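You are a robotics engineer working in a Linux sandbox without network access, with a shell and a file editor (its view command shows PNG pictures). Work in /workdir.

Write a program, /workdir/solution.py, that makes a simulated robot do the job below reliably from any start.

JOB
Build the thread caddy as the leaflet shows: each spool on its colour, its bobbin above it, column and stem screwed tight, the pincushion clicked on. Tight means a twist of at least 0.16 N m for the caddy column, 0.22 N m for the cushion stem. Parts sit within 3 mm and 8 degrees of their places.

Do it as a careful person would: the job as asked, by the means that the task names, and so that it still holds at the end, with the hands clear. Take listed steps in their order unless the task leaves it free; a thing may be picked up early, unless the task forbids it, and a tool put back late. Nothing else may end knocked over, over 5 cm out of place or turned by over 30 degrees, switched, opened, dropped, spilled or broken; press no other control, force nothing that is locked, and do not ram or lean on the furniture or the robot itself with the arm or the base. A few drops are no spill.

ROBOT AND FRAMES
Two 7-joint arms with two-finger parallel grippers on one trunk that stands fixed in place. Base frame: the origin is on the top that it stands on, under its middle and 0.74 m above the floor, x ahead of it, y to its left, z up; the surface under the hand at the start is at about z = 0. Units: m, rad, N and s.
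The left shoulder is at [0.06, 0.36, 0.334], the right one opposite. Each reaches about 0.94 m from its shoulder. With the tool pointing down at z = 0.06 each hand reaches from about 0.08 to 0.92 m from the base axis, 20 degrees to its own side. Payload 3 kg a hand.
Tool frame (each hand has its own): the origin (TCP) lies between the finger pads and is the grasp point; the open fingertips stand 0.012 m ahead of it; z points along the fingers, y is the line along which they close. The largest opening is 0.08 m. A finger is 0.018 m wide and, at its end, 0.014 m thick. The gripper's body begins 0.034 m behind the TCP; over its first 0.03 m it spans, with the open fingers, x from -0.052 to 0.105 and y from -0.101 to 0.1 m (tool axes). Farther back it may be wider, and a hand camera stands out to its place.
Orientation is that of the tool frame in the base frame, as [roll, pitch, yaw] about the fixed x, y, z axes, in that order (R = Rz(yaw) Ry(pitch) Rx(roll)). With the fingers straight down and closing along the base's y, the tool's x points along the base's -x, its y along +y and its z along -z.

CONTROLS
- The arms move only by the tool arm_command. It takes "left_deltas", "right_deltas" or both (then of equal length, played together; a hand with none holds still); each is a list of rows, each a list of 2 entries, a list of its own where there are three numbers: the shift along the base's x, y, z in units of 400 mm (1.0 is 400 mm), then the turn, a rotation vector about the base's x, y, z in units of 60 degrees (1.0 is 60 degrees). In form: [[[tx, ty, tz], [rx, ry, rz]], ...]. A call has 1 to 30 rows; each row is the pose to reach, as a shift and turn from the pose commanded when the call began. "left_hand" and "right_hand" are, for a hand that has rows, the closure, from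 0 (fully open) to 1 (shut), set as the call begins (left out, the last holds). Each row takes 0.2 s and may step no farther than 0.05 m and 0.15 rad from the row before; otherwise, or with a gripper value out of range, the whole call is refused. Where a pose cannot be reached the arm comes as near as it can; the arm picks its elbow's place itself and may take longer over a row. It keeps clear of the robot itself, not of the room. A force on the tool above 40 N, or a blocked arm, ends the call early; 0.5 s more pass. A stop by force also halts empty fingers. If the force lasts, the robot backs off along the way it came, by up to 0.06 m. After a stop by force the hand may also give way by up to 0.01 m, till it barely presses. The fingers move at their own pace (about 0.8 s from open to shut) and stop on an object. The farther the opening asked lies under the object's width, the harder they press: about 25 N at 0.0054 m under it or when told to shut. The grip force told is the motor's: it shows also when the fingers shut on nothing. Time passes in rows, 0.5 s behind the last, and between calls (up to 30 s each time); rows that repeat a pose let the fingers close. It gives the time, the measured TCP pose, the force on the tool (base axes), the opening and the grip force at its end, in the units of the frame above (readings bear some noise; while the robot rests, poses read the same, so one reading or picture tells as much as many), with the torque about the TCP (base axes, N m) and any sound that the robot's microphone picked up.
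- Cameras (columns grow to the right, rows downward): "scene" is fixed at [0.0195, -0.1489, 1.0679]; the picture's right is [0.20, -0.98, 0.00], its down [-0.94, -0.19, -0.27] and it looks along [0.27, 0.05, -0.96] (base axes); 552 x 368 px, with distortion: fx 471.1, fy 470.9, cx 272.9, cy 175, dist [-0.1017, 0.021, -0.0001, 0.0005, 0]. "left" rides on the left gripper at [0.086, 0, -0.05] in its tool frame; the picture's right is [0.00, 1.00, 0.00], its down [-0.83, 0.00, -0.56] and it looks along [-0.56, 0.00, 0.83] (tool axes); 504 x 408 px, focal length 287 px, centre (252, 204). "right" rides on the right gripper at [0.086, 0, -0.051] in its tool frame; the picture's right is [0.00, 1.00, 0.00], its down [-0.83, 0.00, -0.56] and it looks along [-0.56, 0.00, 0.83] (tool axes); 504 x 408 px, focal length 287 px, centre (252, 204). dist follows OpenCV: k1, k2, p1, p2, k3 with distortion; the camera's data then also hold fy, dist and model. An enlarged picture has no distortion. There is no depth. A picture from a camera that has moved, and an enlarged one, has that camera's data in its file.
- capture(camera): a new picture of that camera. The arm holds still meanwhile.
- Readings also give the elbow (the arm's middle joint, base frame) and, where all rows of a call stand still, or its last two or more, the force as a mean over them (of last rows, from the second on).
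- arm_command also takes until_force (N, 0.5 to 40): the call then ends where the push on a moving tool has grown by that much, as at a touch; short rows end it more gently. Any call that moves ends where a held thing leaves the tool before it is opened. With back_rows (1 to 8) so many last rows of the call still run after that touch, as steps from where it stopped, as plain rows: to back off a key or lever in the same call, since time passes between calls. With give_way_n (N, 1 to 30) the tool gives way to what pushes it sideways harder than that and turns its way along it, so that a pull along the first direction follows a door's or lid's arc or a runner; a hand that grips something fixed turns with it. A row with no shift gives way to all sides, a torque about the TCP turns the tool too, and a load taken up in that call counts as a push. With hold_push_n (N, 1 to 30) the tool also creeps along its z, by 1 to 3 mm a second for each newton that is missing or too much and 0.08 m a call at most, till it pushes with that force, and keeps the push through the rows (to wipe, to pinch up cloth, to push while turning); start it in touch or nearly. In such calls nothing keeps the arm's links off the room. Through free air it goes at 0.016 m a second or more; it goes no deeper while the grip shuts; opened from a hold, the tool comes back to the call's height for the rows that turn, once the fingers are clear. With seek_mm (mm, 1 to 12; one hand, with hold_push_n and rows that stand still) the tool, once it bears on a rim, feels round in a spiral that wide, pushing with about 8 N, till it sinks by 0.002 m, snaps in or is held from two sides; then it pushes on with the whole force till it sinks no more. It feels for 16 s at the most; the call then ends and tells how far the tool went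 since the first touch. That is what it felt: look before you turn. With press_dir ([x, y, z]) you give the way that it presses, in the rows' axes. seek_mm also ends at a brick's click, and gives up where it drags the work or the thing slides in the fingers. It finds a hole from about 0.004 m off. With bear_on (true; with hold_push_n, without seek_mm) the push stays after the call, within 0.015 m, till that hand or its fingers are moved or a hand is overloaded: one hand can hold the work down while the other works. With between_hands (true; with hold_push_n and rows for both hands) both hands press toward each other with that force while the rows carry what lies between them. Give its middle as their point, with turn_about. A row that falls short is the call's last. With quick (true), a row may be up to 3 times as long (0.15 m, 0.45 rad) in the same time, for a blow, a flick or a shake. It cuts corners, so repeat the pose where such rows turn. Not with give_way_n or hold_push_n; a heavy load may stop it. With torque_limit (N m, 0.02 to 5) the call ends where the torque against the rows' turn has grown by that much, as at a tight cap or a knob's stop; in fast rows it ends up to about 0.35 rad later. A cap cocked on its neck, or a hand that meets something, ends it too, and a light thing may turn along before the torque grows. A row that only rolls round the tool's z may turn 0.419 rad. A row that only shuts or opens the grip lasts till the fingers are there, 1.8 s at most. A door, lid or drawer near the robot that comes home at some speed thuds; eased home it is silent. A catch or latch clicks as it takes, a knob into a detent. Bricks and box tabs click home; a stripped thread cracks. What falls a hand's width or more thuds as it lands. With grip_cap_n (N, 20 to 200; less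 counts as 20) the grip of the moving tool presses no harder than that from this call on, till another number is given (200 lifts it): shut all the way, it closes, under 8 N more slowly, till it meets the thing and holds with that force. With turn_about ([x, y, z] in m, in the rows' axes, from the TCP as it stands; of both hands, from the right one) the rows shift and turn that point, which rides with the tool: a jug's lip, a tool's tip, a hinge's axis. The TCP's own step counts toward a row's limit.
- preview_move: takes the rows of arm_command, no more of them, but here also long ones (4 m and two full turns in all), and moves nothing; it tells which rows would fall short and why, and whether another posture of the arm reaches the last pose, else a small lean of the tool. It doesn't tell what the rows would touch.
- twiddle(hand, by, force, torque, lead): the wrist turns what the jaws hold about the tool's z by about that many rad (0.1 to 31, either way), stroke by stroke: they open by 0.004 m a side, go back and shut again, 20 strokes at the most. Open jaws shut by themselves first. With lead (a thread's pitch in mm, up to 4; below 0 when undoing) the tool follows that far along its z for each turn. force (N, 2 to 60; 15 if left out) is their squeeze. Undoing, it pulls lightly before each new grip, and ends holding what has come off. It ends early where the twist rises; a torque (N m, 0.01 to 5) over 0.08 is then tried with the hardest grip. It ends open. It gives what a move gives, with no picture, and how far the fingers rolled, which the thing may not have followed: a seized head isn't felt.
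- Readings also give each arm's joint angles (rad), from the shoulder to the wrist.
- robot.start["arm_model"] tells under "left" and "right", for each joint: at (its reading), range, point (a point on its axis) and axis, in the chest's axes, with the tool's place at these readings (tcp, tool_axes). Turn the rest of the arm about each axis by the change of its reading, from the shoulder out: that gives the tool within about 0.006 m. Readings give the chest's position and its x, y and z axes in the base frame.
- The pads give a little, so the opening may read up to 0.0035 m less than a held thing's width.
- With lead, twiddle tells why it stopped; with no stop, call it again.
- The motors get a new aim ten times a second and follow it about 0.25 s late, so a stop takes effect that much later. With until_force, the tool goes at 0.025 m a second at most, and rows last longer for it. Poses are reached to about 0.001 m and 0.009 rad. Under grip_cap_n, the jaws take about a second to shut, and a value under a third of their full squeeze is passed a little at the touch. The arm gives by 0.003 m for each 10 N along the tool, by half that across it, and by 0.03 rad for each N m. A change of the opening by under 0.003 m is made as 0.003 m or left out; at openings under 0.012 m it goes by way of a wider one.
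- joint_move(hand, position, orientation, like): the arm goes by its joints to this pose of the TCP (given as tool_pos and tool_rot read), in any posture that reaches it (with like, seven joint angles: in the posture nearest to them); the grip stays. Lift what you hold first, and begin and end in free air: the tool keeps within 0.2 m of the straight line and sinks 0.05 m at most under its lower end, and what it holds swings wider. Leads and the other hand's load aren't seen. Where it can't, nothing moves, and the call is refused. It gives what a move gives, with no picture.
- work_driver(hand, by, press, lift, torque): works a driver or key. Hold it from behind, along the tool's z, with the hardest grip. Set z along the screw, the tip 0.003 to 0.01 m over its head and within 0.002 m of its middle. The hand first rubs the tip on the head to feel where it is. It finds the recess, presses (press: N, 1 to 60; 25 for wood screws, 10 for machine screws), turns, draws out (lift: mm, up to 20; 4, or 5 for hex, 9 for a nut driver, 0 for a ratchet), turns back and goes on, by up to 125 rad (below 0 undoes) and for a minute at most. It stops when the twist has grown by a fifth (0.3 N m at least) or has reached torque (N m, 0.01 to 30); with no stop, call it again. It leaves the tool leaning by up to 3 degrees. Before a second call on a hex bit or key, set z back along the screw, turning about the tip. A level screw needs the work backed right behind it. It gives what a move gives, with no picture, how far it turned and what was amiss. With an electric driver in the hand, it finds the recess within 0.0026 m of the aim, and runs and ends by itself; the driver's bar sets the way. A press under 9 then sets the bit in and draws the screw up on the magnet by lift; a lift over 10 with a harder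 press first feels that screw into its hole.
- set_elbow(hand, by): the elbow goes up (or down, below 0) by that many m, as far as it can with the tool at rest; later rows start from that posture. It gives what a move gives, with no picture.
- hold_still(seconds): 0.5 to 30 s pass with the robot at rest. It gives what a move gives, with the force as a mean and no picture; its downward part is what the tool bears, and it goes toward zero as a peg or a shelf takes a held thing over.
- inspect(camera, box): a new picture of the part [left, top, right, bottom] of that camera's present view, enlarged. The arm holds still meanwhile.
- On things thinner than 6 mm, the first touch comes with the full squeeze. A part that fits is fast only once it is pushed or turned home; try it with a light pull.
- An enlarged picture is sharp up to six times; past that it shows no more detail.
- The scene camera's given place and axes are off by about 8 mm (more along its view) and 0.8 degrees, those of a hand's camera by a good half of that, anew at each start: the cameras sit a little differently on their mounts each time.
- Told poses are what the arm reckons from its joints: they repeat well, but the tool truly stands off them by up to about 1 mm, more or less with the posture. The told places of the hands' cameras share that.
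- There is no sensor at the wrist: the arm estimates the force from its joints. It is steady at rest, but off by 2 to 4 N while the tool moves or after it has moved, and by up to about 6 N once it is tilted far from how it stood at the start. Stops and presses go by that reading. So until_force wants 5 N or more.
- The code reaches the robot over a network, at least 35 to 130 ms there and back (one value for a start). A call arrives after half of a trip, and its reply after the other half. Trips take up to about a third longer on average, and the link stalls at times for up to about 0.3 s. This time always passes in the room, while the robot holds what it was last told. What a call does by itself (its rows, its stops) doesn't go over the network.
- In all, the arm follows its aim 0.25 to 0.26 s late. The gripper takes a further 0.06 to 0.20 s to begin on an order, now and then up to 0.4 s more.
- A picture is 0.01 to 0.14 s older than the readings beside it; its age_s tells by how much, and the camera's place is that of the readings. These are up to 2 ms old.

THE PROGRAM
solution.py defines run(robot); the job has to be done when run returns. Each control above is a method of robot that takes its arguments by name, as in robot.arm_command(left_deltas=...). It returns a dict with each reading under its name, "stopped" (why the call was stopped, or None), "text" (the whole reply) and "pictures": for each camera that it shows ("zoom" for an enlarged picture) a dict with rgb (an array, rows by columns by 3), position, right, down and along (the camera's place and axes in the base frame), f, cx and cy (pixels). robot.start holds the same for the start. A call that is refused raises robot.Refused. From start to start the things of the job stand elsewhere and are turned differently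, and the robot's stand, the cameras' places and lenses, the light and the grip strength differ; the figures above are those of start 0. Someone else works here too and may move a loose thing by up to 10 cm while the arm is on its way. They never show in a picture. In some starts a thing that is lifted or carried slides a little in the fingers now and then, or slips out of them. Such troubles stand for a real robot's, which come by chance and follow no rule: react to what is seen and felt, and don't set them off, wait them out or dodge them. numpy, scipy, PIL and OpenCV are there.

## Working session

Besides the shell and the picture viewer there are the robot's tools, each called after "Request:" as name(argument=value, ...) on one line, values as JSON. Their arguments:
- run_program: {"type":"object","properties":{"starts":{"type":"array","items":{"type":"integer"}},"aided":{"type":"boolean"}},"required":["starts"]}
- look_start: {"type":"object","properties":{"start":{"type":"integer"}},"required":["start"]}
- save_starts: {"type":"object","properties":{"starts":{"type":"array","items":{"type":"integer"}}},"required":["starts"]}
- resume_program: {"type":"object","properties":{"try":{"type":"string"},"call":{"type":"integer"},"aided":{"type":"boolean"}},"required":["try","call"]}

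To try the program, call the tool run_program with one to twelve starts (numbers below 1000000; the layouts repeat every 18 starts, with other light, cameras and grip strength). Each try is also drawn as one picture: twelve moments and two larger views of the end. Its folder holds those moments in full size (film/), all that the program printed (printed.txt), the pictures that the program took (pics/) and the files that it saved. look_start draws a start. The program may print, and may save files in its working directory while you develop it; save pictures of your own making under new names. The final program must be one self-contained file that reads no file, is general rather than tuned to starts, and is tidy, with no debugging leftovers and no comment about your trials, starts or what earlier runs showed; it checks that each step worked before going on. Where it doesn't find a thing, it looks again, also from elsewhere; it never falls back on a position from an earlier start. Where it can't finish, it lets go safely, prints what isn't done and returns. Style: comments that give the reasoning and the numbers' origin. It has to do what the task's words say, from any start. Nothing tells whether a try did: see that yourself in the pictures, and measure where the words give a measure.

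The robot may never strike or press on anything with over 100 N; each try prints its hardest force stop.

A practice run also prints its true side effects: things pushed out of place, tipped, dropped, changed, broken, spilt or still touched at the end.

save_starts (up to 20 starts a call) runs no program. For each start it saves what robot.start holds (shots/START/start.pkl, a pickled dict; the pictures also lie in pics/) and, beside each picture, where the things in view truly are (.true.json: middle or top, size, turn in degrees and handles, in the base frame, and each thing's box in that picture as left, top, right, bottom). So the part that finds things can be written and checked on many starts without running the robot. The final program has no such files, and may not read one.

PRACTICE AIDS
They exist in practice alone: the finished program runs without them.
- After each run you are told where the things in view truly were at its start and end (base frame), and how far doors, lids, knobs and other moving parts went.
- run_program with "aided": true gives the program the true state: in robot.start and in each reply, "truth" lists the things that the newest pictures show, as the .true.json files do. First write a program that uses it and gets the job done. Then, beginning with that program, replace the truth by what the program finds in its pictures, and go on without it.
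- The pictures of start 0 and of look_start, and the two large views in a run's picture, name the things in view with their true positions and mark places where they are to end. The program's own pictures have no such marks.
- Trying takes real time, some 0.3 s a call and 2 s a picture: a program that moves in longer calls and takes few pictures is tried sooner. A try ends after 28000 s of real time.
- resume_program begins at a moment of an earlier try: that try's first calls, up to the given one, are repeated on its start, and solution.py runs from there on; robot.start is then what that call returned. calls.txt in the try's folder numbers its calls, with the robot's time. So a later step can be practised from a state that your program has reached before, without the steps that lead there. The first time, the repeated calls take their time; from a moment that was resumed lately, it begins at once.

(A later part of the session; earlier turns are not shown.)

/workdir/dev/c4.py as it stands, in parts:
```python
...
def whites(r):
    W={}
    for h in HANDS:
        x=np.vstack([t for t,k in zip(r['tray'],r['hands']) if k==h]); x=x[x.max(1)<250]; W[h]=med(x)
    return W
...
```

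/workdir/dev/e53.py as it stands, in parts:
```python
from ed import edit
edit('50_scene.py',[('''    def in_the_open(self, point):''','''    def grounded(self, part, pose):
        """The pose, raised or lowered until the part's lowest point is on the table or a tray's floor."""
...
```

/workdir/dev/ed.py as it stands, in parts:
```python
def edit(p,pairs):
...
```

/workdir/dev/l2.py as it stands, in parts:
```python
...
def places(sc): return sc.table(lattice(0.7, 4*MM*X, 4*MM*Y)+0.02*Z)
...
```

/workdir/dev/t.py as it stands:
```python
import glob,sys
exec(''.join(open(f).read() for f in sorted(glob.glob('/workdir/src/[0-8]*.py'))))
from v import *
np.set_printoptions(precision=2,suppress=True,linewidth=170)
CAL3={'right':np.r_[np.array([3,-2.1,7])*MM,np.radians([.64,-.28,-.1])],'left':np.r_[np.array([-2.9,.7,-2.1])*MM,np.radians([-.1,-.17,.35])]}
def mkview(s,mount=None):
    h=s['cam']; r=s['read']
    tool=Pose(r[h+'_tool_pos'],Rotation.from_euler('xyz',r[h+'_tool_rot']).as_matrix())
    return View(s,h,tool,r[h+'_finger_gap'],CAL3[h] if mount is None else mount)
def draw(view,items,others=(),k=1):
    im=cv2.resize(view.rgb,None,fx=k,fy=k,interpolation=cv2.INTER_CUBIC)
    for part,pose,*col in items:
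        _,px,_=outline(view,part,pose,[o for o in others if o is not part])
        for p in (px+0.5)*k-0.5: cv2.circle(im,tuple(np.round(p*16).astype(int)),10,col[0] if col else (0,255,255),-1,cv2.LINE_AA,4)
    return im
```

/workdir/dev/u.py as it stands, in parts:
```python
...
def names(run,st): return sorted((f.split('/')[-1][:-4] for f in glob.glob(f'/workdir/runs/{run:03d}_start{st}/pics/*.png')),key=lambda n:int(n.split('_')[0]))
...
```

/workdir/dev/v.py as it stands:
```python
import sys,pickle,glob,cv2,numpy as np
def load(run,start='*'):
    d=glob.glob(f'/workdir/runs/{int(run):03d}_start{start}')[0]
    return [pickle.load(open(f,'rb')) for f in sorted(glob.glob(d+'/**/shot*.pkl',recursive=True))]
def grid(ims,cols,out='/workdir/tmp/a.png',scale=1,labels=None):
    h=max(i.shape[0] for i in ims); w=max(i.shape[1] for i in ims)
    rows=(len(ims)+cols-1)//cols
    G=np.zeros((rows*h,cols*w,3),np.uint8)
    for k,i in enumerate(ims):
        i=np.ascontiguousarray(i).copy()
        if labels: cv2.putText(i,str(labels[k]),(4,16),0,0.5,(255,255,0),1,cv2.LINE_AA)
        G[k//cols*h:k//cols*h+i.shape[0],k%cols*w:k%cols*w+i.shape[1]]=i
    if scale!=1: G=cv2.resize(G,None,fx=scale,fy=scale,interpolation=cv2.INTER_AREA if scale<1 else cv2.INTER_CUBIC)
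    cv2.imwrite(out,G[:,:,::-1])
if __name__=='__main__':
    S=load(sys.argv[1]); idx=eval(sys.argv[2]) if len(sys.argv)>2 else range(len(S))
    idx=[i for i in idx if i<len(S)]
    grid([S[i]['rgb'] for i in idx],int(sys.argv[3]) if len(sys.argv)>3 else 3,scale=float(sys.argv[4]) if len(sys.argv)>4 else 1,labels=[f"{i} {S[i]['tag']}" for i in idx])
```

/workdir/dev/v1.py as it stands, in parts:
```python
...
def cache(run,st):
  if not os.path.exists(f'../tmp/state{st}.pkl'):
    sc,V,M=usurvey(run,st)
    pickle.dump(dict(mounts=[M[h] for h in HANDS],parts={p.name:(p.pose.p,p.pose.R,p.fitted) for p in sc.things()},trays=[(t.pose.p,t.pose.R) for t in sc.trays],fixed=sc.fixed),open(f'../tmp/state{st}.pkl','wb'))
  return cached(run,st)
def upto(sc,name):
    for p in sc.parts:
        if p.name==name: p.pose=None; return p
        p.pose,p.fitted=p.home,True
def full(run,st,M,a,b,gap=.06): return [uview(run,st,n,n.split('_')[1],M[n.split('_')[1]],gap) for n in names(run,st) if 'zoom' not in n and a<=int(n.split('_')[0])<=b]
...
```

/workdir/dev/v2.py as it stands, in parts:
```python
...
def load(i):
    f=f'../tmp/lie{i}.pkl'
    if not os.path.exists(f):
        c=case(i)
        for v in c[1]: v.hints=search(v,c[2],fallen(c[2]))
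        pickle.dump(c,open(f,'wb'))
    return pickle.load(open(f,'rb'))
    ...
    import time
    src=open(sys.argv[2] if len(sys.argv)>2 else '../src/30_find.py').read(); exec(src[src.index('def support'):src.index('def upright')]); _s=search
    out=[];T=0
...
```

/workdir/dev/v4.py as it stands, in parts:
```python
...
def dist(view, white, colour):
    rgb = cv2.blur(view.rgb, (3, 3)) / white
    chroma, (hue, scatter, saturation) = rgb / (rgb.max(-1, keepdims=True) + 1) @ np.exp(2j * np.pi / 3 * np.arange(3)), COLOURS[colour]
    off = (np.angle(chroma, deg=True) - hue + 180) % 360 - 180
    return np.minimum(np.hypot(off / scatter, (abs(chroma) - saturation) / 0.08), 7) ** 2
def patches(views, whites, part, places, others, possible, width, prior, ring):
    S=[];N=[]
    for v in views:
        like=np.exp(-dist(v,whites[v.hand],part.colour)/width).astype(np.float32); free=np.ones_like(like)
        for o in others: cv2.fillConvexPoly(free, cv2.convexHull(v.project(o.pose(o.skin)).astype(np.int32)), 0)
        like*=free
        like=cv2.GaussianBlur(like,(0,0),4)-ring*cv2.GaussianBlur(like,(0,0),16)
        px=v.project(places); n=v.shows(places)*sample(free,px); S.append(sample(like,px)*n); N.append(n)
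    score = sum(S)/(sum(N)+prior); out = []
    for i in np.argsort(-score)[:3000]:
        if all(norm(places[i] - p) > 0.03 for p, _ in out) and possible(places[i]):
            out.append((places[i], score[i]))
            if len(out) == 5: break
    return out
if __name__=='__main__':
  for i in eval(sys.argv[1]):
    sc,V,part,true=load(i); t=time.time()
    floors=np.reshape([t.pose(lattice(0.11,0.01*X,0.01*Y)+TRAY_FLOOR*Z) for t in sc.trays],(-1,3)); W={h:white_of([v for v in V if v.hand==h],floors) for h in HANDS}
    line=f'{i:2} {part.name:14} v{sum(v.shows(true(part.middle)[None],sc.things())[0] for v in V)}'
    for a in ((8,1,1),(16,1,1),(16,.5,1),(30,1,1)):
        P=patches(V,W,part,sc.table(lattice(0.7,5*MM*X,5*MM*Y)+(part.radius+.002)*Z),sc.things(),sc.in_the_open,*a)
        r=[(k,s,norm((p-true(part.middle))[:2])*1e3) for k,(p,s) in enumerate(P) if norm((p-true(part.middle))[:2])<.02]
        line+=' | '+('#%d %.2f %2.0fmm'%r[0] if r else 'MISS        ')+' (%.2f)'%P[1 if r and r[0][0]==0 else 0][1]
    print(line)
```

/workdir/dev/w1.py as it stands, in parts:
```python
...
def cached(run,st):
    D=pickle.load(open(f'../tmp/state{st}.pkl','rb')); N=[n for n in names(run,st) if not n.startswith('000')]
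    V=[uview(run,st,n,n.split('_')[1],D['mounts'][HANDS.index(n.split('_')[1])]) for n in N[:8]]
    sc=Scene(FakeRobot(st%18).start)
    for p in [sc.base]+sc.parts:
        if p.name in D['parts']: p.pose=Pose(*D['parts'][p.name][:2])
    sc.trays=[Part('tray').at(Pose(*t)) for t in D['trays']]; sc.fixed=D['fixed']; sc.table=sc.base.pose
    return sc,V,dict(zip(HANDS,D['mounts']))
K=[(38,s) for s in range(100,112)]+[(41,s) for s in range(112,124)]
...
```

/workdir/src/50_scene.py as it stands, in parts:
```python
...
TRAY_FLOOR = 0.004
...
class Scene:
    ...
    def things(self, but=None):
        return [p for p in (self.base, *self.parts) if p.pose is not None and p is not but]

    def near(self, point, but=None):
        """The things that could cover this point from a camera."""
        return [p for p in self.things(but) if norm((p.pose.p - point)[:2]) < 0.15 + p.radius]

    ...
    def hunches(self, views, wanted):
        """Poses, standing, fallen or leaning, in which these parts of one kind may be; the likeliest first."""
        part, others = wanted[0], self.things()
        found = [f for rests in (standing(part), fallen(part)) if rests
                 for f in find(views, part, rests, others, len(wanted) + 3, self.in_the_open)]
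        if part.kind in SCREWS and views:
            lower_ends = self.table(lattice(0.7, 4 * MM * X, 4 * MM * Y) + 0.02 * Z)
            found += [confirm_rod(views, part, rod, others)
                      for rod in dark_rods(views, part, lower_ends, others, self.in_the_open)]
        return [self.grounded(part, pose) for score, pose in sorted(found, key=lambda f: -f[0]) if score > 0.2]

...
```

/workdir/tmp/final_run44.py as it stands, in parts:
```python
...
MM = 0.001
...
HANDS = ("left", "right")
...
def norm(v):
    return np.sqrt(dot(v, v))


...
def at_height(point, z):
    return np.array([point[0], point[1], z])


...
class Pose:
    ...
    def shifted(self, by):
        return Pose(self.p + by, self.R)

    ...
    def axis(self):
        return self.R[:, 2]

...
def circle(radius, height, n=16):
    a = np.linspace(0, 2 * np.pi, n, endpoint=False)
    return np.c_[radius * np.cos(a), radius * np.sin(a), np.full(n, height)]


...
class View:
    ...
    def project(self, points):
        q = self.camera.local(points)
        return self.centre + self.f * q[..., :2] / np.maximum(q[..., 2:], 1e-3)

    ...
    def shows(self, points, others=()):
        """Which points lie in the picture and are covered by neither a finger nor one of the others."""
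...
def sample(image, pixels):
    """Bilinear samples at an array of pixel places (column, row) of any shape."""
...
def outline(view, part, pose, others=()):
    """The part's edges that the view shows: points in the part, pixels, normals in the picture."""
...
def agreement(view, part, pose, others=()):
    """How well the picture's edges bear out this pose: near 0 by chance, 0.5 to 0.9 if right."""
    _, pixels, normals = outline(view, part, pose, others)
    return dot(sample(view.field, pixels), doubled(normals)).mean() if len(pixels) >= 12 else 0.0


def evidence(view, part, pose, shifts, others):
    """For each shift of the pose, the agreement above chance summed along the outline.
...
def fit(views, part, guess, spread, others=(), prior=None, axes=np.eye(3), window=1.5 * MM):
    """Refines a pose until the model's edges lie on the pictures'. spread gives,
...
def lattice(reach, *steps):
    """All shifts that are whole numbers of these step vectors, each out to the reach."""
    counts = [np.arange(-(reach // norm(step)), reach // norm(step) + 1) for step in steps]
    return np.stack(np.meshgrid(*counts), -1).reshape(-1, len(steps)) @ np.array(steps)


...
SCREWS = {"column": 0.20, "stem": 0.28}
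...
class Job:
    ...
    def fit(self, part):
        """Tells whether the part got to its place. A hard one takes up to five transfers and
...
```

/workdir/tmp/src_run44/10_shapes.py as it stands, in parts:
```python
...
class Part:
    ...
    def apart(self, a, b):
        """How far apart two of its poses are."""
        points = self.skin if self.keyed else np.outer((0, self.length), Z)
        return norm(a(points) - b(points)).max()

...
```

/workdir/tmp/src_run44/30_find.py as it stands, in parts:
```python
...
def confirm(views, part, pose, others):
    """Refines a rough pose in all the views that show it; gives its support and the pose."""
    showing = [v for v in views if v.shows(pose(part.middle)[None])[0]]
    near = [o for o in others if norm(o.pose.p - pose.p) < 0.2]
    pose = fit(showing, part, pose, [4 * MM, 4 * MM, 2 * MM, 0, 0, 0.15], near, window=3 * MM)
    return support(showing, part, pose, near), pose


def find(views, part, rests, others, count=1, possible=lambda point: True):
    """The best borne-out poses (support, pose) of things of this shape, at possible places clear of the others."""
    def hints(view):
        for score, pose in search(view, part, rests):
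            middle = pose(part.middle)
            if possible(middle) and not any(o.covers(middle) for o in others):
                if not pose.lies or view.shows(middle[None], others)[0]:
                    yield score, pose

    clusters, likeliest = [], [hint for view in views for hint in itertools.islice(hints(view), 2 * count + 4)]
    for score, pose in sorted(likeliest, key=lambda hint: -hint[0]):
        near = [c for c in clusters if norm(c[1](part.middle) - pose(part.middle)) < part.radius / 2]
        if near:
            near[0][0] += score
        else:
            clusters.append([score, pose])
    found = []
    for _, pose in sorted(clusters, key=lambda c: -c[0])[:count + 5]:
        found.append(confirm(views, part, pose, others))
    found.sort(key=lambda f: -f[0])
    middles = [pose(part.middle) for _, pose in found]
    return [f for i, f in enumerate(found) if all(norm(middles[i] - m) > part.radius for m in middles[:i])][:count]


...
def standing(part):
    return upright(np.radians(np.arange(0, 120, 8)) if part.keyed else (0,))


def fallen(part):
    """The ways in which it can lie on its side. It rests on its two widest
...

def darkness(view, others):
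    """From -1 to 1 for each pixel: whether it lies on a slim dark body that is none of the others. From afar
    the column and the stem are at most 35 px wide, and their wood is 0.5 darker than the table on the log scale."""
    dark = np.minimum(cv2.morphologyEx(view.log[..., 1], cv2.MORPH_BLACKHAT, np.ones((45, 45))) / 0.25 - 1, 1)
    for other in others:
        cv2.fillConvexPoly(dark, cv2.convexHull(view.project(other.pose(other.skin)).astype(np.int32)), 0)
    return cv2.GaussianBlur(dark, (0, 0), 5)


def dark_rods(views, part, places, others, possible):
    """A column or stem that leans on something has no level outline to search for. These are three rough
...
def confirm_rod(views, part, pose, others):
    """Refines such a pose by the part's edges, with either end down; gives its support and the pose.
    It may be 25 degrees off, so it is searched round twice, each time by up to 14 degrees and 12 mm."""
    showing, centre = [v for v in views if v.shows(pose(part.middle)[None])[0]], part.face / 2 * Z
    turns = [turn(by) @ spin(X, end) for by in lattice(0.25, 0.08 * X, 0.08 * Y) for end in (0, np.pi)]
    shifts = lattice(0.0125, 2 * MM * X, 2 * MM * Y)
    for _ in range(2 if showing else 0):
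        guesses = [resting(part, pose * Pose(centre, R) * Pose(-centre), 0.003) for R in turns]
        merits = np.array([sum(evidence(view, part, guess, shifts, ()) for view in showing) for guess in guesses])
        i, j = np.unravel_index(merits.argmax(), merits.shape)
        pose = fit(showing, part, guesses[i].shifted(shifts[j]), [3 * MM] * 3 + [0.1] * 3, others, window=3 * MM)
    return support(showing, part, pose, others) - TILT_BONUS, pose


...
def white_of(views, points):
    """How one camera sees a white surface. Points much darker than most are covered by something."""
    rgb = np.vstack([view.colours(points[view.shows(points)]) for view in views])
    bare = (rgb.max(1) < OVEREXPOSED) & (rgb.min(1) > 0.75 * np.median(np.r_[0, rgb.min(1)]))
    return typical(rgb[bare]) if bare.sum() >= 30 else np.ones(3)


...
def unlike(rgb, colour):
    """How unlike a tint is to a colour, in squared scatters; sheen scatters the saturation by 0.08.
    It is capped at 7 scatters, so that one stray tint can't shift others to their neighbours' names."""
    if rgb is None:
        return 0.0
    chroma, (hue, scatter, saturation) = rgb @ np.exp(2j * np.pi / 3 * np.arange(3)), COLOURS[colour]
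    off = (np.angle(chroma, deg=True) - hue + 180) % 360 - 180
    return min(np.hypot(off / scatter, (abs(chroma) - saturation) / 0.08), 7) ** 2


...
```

```bash
cd /workdir/dev; cat > e45.py <<'E'
from ed import edit
edit('30_find.py',[
('''def darkness(view, others):
    """From -1 to 1 for each pixel: whether it lies on a slim dark body that is none of the others. From afar
    the column and the stem are at most 35 px wide, and their wood is 0.5 darker than the table on the log scale."""
    dark = np.minimum(cv2.morphologyEx(view.log[..., 1], cv2.MORPH_BLACKHAT, np.ones((45, 45))) / 0.25 - 1, 1)
    for other in others:
        cv2.fillConvexPoly(dark, cv2.convexHull(view.project(other.pose(other.skin)).astype(np.int32)), 0)
    return cv2.GaussianBlur(dark, (0, 0), 5)
''','''def likeliest(views, part, guesses, shifts, others=()):
    """Of all guesses under all shifts, the pose with the most evidence in these views."""
    merits = np.array([sum(evidence(view, part, guess, shifts, others) for view in views) for guess in guesses])
    i, j = np.unravel_index(merits.argmax(), (len(guesses), len(shifts)))
    return guesses[i].shifted(shifts[j])


def uncovered(view, others):
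    """1 for each pixel that shows none of the others, else 0."""
    mask = np.ones(view.rgb.shape[:2], np.float32)
    for other in others:
        cv2.fillConvexPoly(mask, cv2.convexHull(view.project(other.pose(other.skin)).astype(np.int32)), 0)
    return mask


def darkness(view, others):
    """From -1 to 1 for each pixel: whether it lies on a slim dark body that is none of the others. From afar
    the column and the stem are at most 35 px wide, and their wood is 0.5 darker than the table on the log scale."""
    dark = np.minimum(cv2.morphologyEx(view.log[..., 1], cv2.MORPH_BLACKHAT, np.ones((45, 45))) / 0.25 - 1, 1)
    return cv2.GaussianBlur(dark * uncovered(view, others), (0, 0), 5)
'''),
('''        merits = np.array([sum(evidence(view, part, guess, shifts, ()) for view in showing) for guess in guesses])
        i, j = np.unravel_index(merits.argmax(), merits.shape)
        pose = fit(showing, part, guesses[i].shifted(shifts[j]), [3 * MM] * 3 + [0.1] * 3, others, window=3 * MM)
''','''        pose = likeliest(showing, part, guesses, shifts)
        pose = fit(showing, part, pose, [3 * MM] * 3 + [0.1] * 3, others, window=3 * MM)
'''),
('''    clusters, likeliest = [], [hint for view in views for hint in itertools.islice(hints(view), 2 * count + 4)]
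    for score, pose in sorted(likeliest, key''','''    clusters, strongest = [], [hint for view in views for hint in itertools.islice(hints(view), 2 * count + 4)]
    for score, pose in sorted(strongest, key'''),
('''    return min(np.hypot(off / scatter, (abs(chroma) - saturation) / 0.08), 7) ** 2
''','''    return np.minimum(np.hypot(off / scatter, (abs(chroma) - saturation) / 0.08), 7) ** 2


def colour_patches(views, whites, colour, places, others, possible):
    """A fallen spool or bobbin has few edges from afar, but its thread stands out. These are up to two of
    the places, each with its merit, where the views show a patch of this colour that is none of the others."""
    total, count = np.zeros(len(places)), 1  # the extra view lets a patch count for more the more views show it
    for view in views:
        rgb, free = cv2.blur(view.rgb, (3, 3)) / whites[view.hand], uncovered(view, others)
        like = free * np.exp(-unlike(rgb / (rgb.max(2, keepdims=True) + 1), colour) / 8)
        patch = cv2.GaussianBlur(like, (0, 0), 4) - cv2.GaussianBlur(like, (0, 0), 16)  # 15 to 40 px wide
        pixels = view.project(places)
        seen = view.shows(places) * sample(free, pixels)
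        total, count = total + seen * sample(patch, pixels), count + seen
    merits, patches = total / count, []
    # Thread has a merit of 0.2 to 0.5; wood, cloth and print seldom reach 0.15.
    for i in np.argsort(-merits)[:np.sum(merits > 0.1)]:
        if all(norm(places[i] - place) > 0.035 for _, place in patches) and possible(places[i]):
            patches.append((merits[i], places[i]))
    return patches[:2]


def confirm_patch(views, part, place, others):
    """The support and pose of a part that stands or lies there. A patch may be 20 mm off a spool's middle."""
    showing = [view for view in views if view.shows(place[None])[0]]
    guesses = [rest.shifted(at_height(place, 0)) for rest in standing(part) + fallen(part)]
    shifts = lattice(part.length / 3 + 5 * MM, MM * X, MM * Y)
    return confirm(views, part, likeliest(showing, part, guesses, shifts, others), others)
'''),
])
edit('50_scene.py',[
('''        if part.kind in SCREWS and views:
            lower_ends = self.table(lattice(0.7, 4 * MM * X, 4 * MM * Y) + 0.02 * Z)
            found += [confirm_rod(views, part, rod, others)
                      for rod in dark_rods(views, part, lower_ends, others, self.in_the_open)]
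''','''        places = self.table(lattice(0.7, 4 * MM * X, 4 * MM * Y))
        if part.kind in SCREWS and views:
            found += [confirm_rod(views, part, rod, others)
                      for rod in dark_rods(views, part, places + 0.02 * Z, others, self.in_the_open)]
        for colour in (p.colour for p in wanted if p.colour):
            middles = places + part.radius * Z
            for merit, place in colour_patches(views, self.whites, colour, middles, others, self.in_the_open):
                score, pose = confirm_patch(views, part, place, self.near(place))
                found.append((score + merit, pose))
''')])
E
python e45.py; ./mk.sh; head -20 u1.py; cat mk.sh
cat > v5.py <<'E'
from v2 import *
import time
ims=[]
for i in eval(sys.argv[1]):
    sc,V,part,true=load(i); t=time.time()
    floors=np.reshape([t.pose(lattice(0.11,0.01*X,0.01*Y)+TRAY_FLOOR*Z) for t in sc.trays],(-1,3)); W={h:white_of([v for v in V if v.hand==h],floors) for h in HANDS}
    line=f'{i:2} {part.name:14} v{sum(v.shows(true(part.middle)[None],sc.things())[0] for v in V)}'
    for m,place in colour_patches(V,W,part.colour,sc.table(lattice(0.7,4*MM*X,4*MM*Y))+part.radius*Z,sc.things(),sc.in_the_open):
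        s,p=confirm_patch(V,part,place,sc.near(place))
        line+=f' | {m:.2f}+{s:.2f} {norm(p(part.middle)-true(part.middle))*1e3:.0f}mm {np.degrees(np.arccos(min(1,abs(p.axis@true.axis)))):.0f}d'
        if i<4:
          for v in V:
            if v.shows(place[None])[0]:
                c=v.project(p(part.middle)); im=cv2.resize(cv2.getRectSubPix(v.rgb,(100,80),tuple(map(float,c))),None,fx=2.5,fy=2.5)
                for q in outline(v,part,p)[1]: cv2.circle(im,tuple(map(int,(q-c+[50,40])*2.5)),1,(255,0,0),-1)
                cv2.putText(im,f'{i} {m:.2f}',(5,20),0,.6,(255,255,0),2); ims.append(im)
    print(line,'%.1fs'%(time.time()-t))
if ims: grid(ims,6,scale=1)
E
export OMP_NUM_THREADS=1; (python v5.py "range(0,22)" > ../tmp/o1 2>&1 & python v5.py "range(22,44)" > ../tmp/o2 2>&1; wait); cat ../tmp/o1 ../tmp/o2
```

```text
from u import *
from s12 import FakeRobot
import os
CAM=Pose(CAMERA,Rotation.from_matrix(np.c_[[0,1,0],[-.83,0,-.56],[-.56,0,.83]]).as_matrix())
def uview(run,st,n,hand,mount=np.zeros(6),gap=.08):
    p=pic(run,st,n); cam=Pose(p['position'],Rotation.from_matrix(np.c_[p['right'],p['down'],p['along']]).as_matrix())
    return View(p,hand,cam*CAM.inverse(),gap,mount)
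def usurvey(run,st):
    N=[n for n in names(run,st) if not n.startswith('000')]
    sc=Scene(FakeRobot(st%18).start); V=[uview(run,st,n,n.split('_')[1]) for n in N[:8]]
    sc.find_caddy(V); W={h:[v for v in V if v.hand==h] for h in HANDS}; M={}
    for h in HANDS: M[h],sc.base.pose=calibrate(W[h],sc.base)
    sc.find_surroundings(V)
    for h,ns in (('right',N[8:12]),('left',N[12:16])):
        W[h]+=[uview(run,st,n,h,M[h]) for n in ns]; M[h],sc.base.pose=calibrate(W[h],sc.base)
    sc.find_parts(V); return sc,V,M
if __name__=='__main__':
  for st,name,hand,ns in ((119,'orange bobbin','right',(643,685,718,725)),(123,'pink bobbin','left',(726,767,798,807))):
    sc,V,M=usurvey(41,st); part=next(p for p in sc.parts if p.name==name); print(st,sc.whites,'survey tint',part.tint,unlike(part.tint,part.colour)**.5)
    for n in ns:
#!/bin/bash
cat /workdir/src/[0-8]*.py "$@" > /workdir/solution.py
 0 green spool    v1 | 0.31+0.57 1mm 0d 0.9s
 1 green spool    v2 | 0.38+0.63 2mm 0d | 0.18+0.22 724mm 3d 1.1s
 2 green spool    v1 | 0.29+0.71 1mm 1d 0.8s
 3 green spool    v1 | 0.31+0.56 3mm 2d 1.0s
 4 pink spool     v3 | 0.39+0.47 1mm 0d | 0.10+0.20 230mm 43d 1.8s
 5 pink bobbin    v4 | 0.47+0.63 1mm 1d 1.1s
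 6 orange spool   v3 | 0.41+0.60 0mm 2d | 0.12+0.14 441mm 2d 1.4s
 7 blue spool     v6 | 0.40+0.61 0mm 0d 1.7s
 8 pink bobbin    v2 | 0.37+0.56 0mm 2d | 0.12+0.25 384mm 90d 1.0s
 9 orange spool   v6 | 0.53+0.66 0mm 0d | 0.14+0.18 571mm 30d 1.8s
10 purple spool   v5 | 0.42+0.62 0mm 1d 1.2s
11 green bobbin   v6 | 0.43+0.57 3mm 90d 1.2s
12 red spool      v5 | 0.37+0.67 0mm 0d 1.4s
13 blue spool     v5 | 0.38+0.57 0mm 1d 1.5s
14 green bobbin   v6 | 0.47+0.63 3mm 90d 1.1s
15 blue spool     v3 | 0.36+0.57 0mm 1d | 0.11+0.02 473mm 14d 1.4s
16 red spool      v3 | 0.37+0.64 1mm 1d 1.2s
17 pink bobbin    v6 | 0.52+0.50 1mm 1d 1.1s
18 blue spool     v6 | 0.41+0.60 0mm 0d 1.5s
19 red spool      v6 | 0.46+0.77 0mm 0d 1.6s
20 blue bobbin    v4 | 0.34+0.56 3mm 90d 1.0s
21 yellow spool   v6 | 0.44+0.58 0mm 0d | 0.19+0.17 417mm 78d 2.0s
22 purple spool   v3 | 0.39+0.56 1mm 0d 1.2s
23 teal bobbin    v3 | 0.23+0.60 1mm 0d 1.0s
24 orange spool   v6 | 0.44+0.54 1mm 0d | 0.14+0.00 619mm 31d 1.8s
25 red spool      v5 | 0.46+0.68 0mm 0d 1.5s
26 purple bobbin  v7 | 0.41+0.58 2mm 90d 1.1s
27 teal spool     v5 | 0.38+0.58 0mm 1d 1.5s
28 pink spool     v6 | 0.47+0.54 0mm 0d | 0.10+0.20 433mm 2d 2.4s
29 blue bobbin    v6 | 0.41+0.59 0mm 1d 1.2s
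30 teal spool     v7 | 0.41+0.66 0mm 1d 1.8s
31 red spool      v6 | 0.42+0.74 0mm 0d 1.7s
32 blue bobbin    v5 | 0.38+0.67 1mm 2d 1.2s
33 blue spool     v5 | 0.38+0.71 0mm 0d 1.6s
34 teal spool     v2 | 0.31+0.56 3mm 0d 1.1s
35 teal bobbin    v3 | 0.34+0.61 0mm 1d 1.0s
36 orange spool   v6 | 0.41+0.65 0mm 0d | 0.13+0.14 966mm 8d 1.7s
37 green spool    v4 | 0.50+0.57 0mm 0d 1.6s
38 green bobbin   v4 | 0.40+0.59 0mm 4d 1.0s
39 blue spool     v3 | 0.35+0.54 0mm 0d | 0.11+0.02 473mm 7d 1.3s
40 red spool      v4 | 0.37+0.55 0mm 0d 1.1s
41 pink bobbin    v6 | 0.53+0.71 0mm 1d 1.1s
42 teal spool     v2 | 0.33+0.77 0mm 0d 1.1s
43 red spool      v5 | 0.46+0.65 0mm 0d 1.4s
```

View /workdir/tmp/a.png

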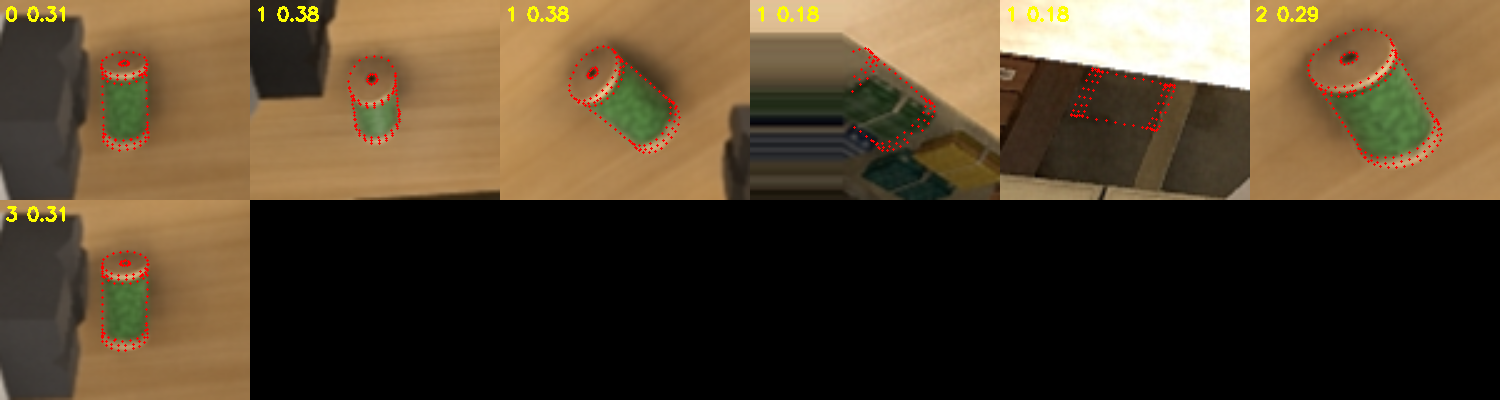

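```bash
cd /workdir/dev; grep -n "def apart" -A8 ../src/10_shapes.py; cat > e45b.py <<'E'
from ed import edit
edit('30_find.py',[
('''def confirm_patch(views, part, place, others):
    """The support and pose of a part that stands or lies there. A patch may be 20 mm off a spool's middle."""
    showing = [view for view in views if view.shows(place[None])[0]]
    guesses = [rest.shifted(at_height(place, 0)) for rest in standing(part) + fallen(part)]
''','''def confirm_patch(views, part, rests, place, others):
    """The support and pose of a part that rests at such a patch, which may be 20 mm off a spool's middle."""
    showing = [view for view in views if view.shows(place[None])[0]]
    guesses = [rest.shifted(at_height(place, 0)) for rest in rests]
''')])
edit('50_scene.py',[
('''                score, pose = confirm_patch(views, part, place, self.near(place))
                found.append((score + merit, pose))
''','''                for rests in attitudes:
                    score, pose = confirm_patch(views, part, rests, place, self.near(place))
                    found.append((score + merit, pose))
'''),
('''        found = [f for rests in (standing(part), fallen(part)) if rests
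                 for f in find(views, part, rests, others, len(wanted) + 3, self.in_the_open)]
''','''        attitudes = [rests for rests in (standing(part), fallen(part)) if rests]
        found = [f for rests in attitudes for f in find(views, part, rests, others, len(wanted) + 3, self.in_the_open)]
''')])
E
python e45b.py; ./mk.sh
cat > v5.py <<'E'
from v2 import *
import time
for i in eval(sys.argv[1]):
    sc,V,part,true=load(i); t=time.time()
    floors=np.reshape([t.pose(lattice(0.11,0.01*X,0.01*Y)+TRAY_FLOOR*Z) for t in sc.trays],(-1,3)); W={h:white_of([v for v in V if v.hand==h],floors) for h in HANDS}
    line=f'{i:2} {part.name:14} v{sum(v.shows(true(part.middle)[None],sc.things())[0] for v in V)}'
    for m,place in colour_patches(V,W,part.colour,sc.table(lattice(0.7,4*MM*X,4*MM*Y))+part.radius*Z,sc.things(),sc.in_the_open)[:1]:
      for rests in (standing(part),fallen(part)):
        s,p=confirm_patch(V,part,rests,place,sc.near(place))
        line+=f' | {m:.2f}+{s:.2f} {norm(p(part.middle)-true(part.middle))*1e3:.0f}mm {np.degrees(np.arccos(min(1,abs(p.axis@true.axis)))):.0f}d ap {part.apart(p,true)*1e3:.0f}'
    print(line,'%.1fs'%(time.time()-t))
E
cat > v6.py <<'E'
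# real pictures: each standing spool and bobbin forgotten in turn
from w1 import *
import time
R=[]
for run,st in K[int(sys.argv[1])::2][:int(sys.argv[2])]:
    sc,V,M=cached(run,st); line=f'{st}:'
    floors=np.reshape([t.pose(lattice(0.11,0.01*X,0.01*Y)+TRAY_FLOOR*Z) for t in sc.trays],(-1,3)); W={h:white_of([v for v in V if v.hand==h],floors) for h in HANDS}
    for part in [p for p in sc.things() if p.colour]:
        true,part.pose=part.pose,None
        P=colour_patches(V,W,part.colour,sc.table(lattice(0.7,4*MM*X,4*MM*Y))+part.radius*Z,sc.things(),sc.in_the_open)
        r=[(k,m,p) for k,(m,p) in enumerate(P) if norm((p-true.p)[:2])<.025]
        if r:
            (a,pa),(b,pb)=(confirm_patch(V,part,rests,r[0][2],sc.near(r[0][2])) for rests in (standing(part),fallen(part)[::2 if part.kind=='bobbin' else 9]))
            ok=r[0][0]==0 and a>b and norm((pa.p-true.p)[:2])<3*MM; R.append((ok,r[0][1],a,b))
            if not ok: line+=f' [{part.name} #{r[0][0]} {r[0][1]:.2f} {a:.2f} {b:.2f} {norm((pa.p-true.p)[:2])*1e3:.0f}mm]'
        else: line+=f' [{part.name} MISS]'; R.append((0,0,0,0))
        part.pose=true
    print(line,flush=True)
R=np.array(R); print(R[:,0].mean(),np.percentile(R[R[:,1]>0,1:],[5,50,95],axis=0))
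E
export OMP_NUM_THREADS=1; (python v5.py "range(5,44,3)" > ../tmp/o1 2>&1 & python v6.py 1 3 > ../tmp/o2 2>&1; wait); cat ../tmp/o1 ../tmp/o2
```

```text
170:    def apart(self, a, b):
171-        """How far apart two of its poses are."""
172-        points = self.skin if self.keyed else np.outer((0, self.length), Z)
173-        return norm(a(points) - b(points)).max()
174-
175-    def at(self, pose):
176-        twin = copy.copy(self)
177-        twin.pose = pose
178-        return twin
 5 pink bobbin    v4 | 0.47+0.49 5mm 90d ap 13 | 0.47+0.63 1mm 1d ap 1 1.2s
 8 pink bobbin    v2 | 0.37+0.44 3mm 90d ap 11 | 0.37+0.56 0mm 2d ap 12 0.9s
11 green bobbin   v6 | 0.43+0.57 3mm 90d ap 11 | 0.43+0.62 1mm 0d ap 1 1.2s
14 green bobbin   v6 | 0.47+0.63 3mm 90d ap 11 | 0.47+0.68 1mm 0d ap 12 1.2s
17 pink bobbin    v6 | 0.52+0.46 7mm 90d ap 15 | 0.52+0.50 1mm 1d ap 1 1.2s
20 blue bobbin    v4 | 0.34+0.56 3mm 90d ap 10 | 0.34+0.42 3mm 72d ap 8 1.0s
23 teal bobbin    v3 | 0.23+0.58 6mm 90d ap 13 | 0.23+0.60 1mm 0d ap 12 1.0s
26 purple bobbin  v7 | 0.41+0.58 2mm 90d ap 9 | 0.41+0.65 1mm 0d ap 1 1.2s
29 blue bobbin    v6 | 0.41+0.51 6mm 90d ap 13 | 0.41+0.59 0mm 1d ap 1 1.2s
32 blue bobbin    v5 | 0.38+0.61 2mm 90d ap 10 | 0.38+0.67 1mm 2d ap 1 1.2s
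35 teal bobbin    v3 | 0.34+0.58 4mm 90d ap 11 | 0.34+0.61 0mm 1d ap 12 1.1s
38 green bobbin   v4 | 0.40+0.53 6mm 90d ap 13 | 0.40+0.59 0mm 4d ap 12 1.1s
41 pink bobbin    v6 | 0.53+0.44 8mm 90d ap 16 | 0.53+0.71 0mm 1d ap 0 1.2s
101:
103:
105: [yellow bobbin MISS]
0.9791666666666666 [[0.23 0.71 0.17]
 [0.4  0.77 0.26]
 [0.54 0.82 0.4 ]]
```

```bash
cd /workdir; sed -n 1,30p dev/u.py; ls -d */ ; grep -l "bobbin.*slip\|bobbin.*left the" -r --include=printed.txt . | head -30; grep -h "bobbin" -r --include=printed.txt . | grep -i "slip\|fingers" | sort | uniq -c | sort -rn | head
```

```text
# pictures of untraced runs
from t import *
import json
def names(run,st): return sorted((f.split('/')[-1][:-4] for f in glob.glob(f'/workdir/runs/{run:03d}_start{st}/pics/*.png')),key=lambda n:int(n.split('_')[0]))
def pic(run,st,n):
    f=f'/workdir/runs/{run:03d}_start{st}/pics/{n}'
    return dict(json.load(open(f+'.json')),rgb=np.ascontiguousarray(cv2.imread(f+'.png')[...,::-1]))
if __name__=='__main__':
    L=eval(sys.argv[1]); ims=[];lab=[]
    for run,st,ns in L:
        for n in names(run,st):
            if int(n.split('_')[0]) in ns: ims.append(pic(run,st,n)['rgb']); lab.append(f'{st} {n}')
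    grid(ims,int(sys.argv[2]),scale=float(sys.argv[3]),labels=lab)
dev/
pics/
runs/
shots/
src/
start0/
tmp/
./runs/044_start133/printed.txt
      1 staging the purple bobbin is not seen in the fingers
```

```bash
cd /workdir; cat runs/044_start133/printed.txt; grep -c . runs/044_start133/calls.txt; grep -n "hold_still" runs/044_start133/calls.txt; grep -rn -i "slip" --include=printed.txt runs | cut -c1-150 | tail -40; cat dev/only1.py; grep -n "def resumed" -A40 dev/*.py | cut -c1-220 | head -60
```

```text
red bobbin: the left arm was stopped: stopped in row 4 (left hand): the held thing left the tool; the commanded pose is now the measured one
The caddy is built.
899
448:448 864.2 s hold_still

def run(robot):
    job=resumed(robot,8,'/workdir/tmp/state116.pkl'); col=job.scene.parts[0]; col.pose=None; job.troubled=True
    print('fitted',job.fit(col)); job.finish()
dev/trace.py:85:def resumed(robot,st,state):
dev/trace.py-86-    job=Job(Proxy(robot,pickle.load(open(f'/workdir/shots/{st}/start.pkl','rb'))))
dev/trace.py-87-    job.arms[0].readings.update(robot.start); D=pickle.load(open(state,'rb')); sc=job.scene
dev/trace.py-88-    for a,m in zip(job.arms,D['mounts']): a.mount=m; a.aim=a.tool
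dev/trace.py-89-    for p in (sc.base,*sc.parts):
dev/trace.py-90-        if p.name in D['parts']: x,R,p.fitted=D['parts'][p.name]; p.pose=Pose(x,R)
dev/trace.py-91-    sc.trays=[Part('tray').at(Pose(*x)) for x in D['trays']]; sc.fixed=D['fixed']; sc.table=sc.base.pose
dev/trace.py-92-    return job
```

```bash
cd /workdir; grep -rn "left the tool\|has left\|out of the fingers\|no longer\|is lost" --include=printed.txt runs | cut -c1-110 | grep -v "^runs/0[012]" | tail -50; grep -n "def check_grip" -A12 src/60_arm.py; ls runs/044_start133/pics/*.png | xargs -n1 basename | sort -n | awk -F_ '$1>440 && $1<500' | tr '\n' ' '
```

```text
runs/044_start131/printed.txt:1:green spool: the right arm was stopped: stopped in row 4 (right hand): the hel
runs/037_start75/printed.txt:1:teal spool: the right arm was stopped: stopped in row 4 (right hand): the held 
runs/038_start106/printed.txt:1:column: the left arm was stopped: stopped in row 4 (left hand): the held thing
runs/037_start92/printed.txt:1:orange spool: the right arm was stopped: stopped in row 4 (right hand): the hel
runs/041_start115/printed.txt:1:purple spool: the right arm was stopped: stopped in row 4 (right hand): the he
runs/044_start130/printed.txt:3:blue spool: the left arm was stopped: stopped (left hand): the held thing left
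runs/038_start110/printed.txt:1:red spool: the left arm was stopped: stopped in row 4 (left hand): the held th
runs/037_start81/printed.txt:1:yellow spool: the right arm was stopped: stopped in row 4 (right hand): the hel
runs/044_start133/printed.txt:1:red bobbin: the left arm was stopped: stopped in row 4 (left hand): the held t
runs/036_start76/printed.txt:3:purple spool: the left arm was stopped: stopped in row 4 (left hand): the held 
runs/041_start116/printed.txt:1:column: the left arm was stopped: stopped in row 4 (left hand): the held thing
runs/044_start125/printed.txt:1:green spool: the right arm was stopped: stopped in row 5 (right hand): the hel
runs/041_start120/printed.txt:1:teal spool: the right arm was stopped: stopped in row 4 (right hand): the held
runs/033_start59/printed.txt:1:staging the right arm was stopped: stopped in row 4 (right hand): the held thin
runs/041_start122/printed.txt:2:pink spool: the right arm was stopped: stopped (right hand): the held thing le
88:    def check_grip(self):
89-        if self.load and self.gap < 0.4 * thickness(self.load, self.hold):
90-            part, self.load = self.load, None
91-            raise Setback(f"the {part.name} is not in the fingers")
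92-
93-    # ---- short, straight moves
94-
95-    def deltas(self, poses):
96-        return {f"{self.hand}_deltas": [[((pose.p - self.aim.p) / 0.4).tolist(),
97-                                         (rotvec(pose.R @ self.aim.R.T) / (np.pi / 3)).tolist()] for pose in poses]}
98-
99-    def rows(self, poses, **options):
100-        """Goes through the poses in one call. Tells whether it reached the last."""
441_zoom.png 442_zoom.png 452_zoom.png 459_zoom.png 462_zoom.png 468_zoom.png 471_zoom.png 485_zoom.png 488_zoom.png 495_left.png 497_left.png 
```

```bash
cd /workdir/dev; cat > v7.py <<'E'
# real slips
from v1 import *
import time
C=[(44,131,'green spool'),(44,130,'blue spool'),(44,133,'red bobbin'),(44,125,'green spool'),(38,110,'red spool'),(41,115,'purple spool'),(41,120,'teal spool'),(41,122,'pink spool')]
ims=[];lab=[]
for run,st,name in C[int(sys.argv[1])::2]:
    sc,V,M=cache(run,st); old=next(p.pose for p in sc.parts if p.name==name); part=upto(sc,name)
    floors=np.reshape([t.pose(lattice(0.11,0.01*X,0.01*Y)+TRAY_FLOOR*Z) for t in sc.trays],(-1,3)); sc.whites={h:white_of([v for v in V if v.hand==h],floors) for h in HANDS}
    G=[[int(n.split('_')[0]) for n in g] for z,g in itertools.groupby(names(run,st),lambda n:'zoom' in n) if not z][1:]
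    for g in [g for g in G if len(g)>=4][:3]:
        V=full(run,st,M,g[0],g[-1])[:8]; t=time.process_time(); H=sc.hunches(V,[part]); p=H[0]
        print(st,name,g[0],len(H),[(tuple(np.round(h(part.middle)*1e3).astype(int).tolist()),'L' if h.lies else 'S') for h in H[:3]],'was',old.p*1e3,'%.1fs'%(time.process_time()-t),flush=True)
        v=max(V,key=lambda v:agreement(v,part,p,sc.things())); c=v.project(p(part.middle)); im=cv2.resize(cv2.getRectSubPix(v.rgb,(100,80),tuple(map(float,c))),None,fx=2.5,fy=2.5)
        for q in outline(v,part,p)[1]: cv2.circle(im,tuple(map(int,(q-c+[50,40])*2.5)),1,(0,255,255),-1)
        cv2.putText(im,f'{st} {g[0]} {name}',(5,20),0,.6,(0,0,0),2); ims.append(im)
pickle.dump(ims,open(f'../tmp/ims{sys.argv[1]}.pkl','wb'))
E
export OMP_NUM_THREADS=1; (python v7.py 0 > ../tmp/o1 2>&1 & python v7.py 1 > ../tmp/o2 2>&1; wait); cat ../tmp/o1 ../tmp/o2; python -c "
from t import *
grid(sum((pickle.load(open(f'../tmp/ims{k}.pkl','rb')) for k in (0,1)),[]),6,scale=1)"
```

```text
131 green spool 167 8 [((379, 259, 29), 'S'), ((379, 259, 29), 'S'), ((380, 242, 19), 'L')] was [377.09 259.08   4.  ] 10.6s
133 red bobbin 495 11 [((178, 488, 10), 'S'), ((182, 487, 14), 'L'), ((178, 488, 10), 'S')] was [178.48 488.28   4.  ] 7.6s
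110 red spool 260 4 [((420, -181, 19), 'L'), ((425, -182, 29), 'S'), ((419, -185, 19), 'L')] was [ 346.04 -154.51    4.  ] 9.8s
110 red spool 323 7 [((415, -173, 19), 'L'), ((420, -172, 29), 'S'), ((412, -174, 19), 'L')] was [ 346.04 -154.51    4.  ] 9.3s
120 teal spool 130 6 [((336, -126, 19), 'L'), ((336, -122, 29), 'S'), ((333, -123, 19), 'L')] was [350.74 -91.66   4.  ] 10.0s
130 blue spool 332 10 [((293, 514, 29), 'S'), ((336, -34, 29), 'S'), ((238, 563, 29), 'S')] was [292.87 513.67   4.  ] 9.6s
130 blue spool 761 3 [((390, 481, 19), 'L'), ((385, 472, 29), 'S'), ((386, 480, 19), 'L')] was [292.87 513.67   4.  ] 9.0s
125 green spool 160 7 [((325, 232, 19), 'L'), ((331, 224, 29), 'S'), ((322, 235, 19), 'L')] was [351.01 204.97   4.  ] 10.2s
125 green spool 227 8 [((603, -57, 15), 'L'), ((592, -52, 25), 'S'), ((311, 175, 15), 'L')] was [351.01 204.97   4.  ] 9.3s
125 green spool 273 11 [((602, -56, 15), 'L'), ((614, -53, 25), 'S'), ((236, 568, 15), 'L')] was [351.01 204.97   4.  ] 7.9s
115 purple spool 699 6 [((550, 96, 15), 'L'), ((539, 93, 25), 'S'), ((552, 99, 15), 'L')] was [226.19 562.81   4.  ] 9.3s
122 pink spool 191 10 [((341, 283, 29), 'S'), ((288, -133, 29), 'S'), ((440, -208, 29), 'S')] was [341.84 282.84   4.  ] 10.1s
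122 pink spool 577 7 [((351, 265, 29), 'S'), ((351, 265, 29), 'S'), ((740, 488, 15), 'L')] was [341.84 282.84   4.  ] 10.0s
```

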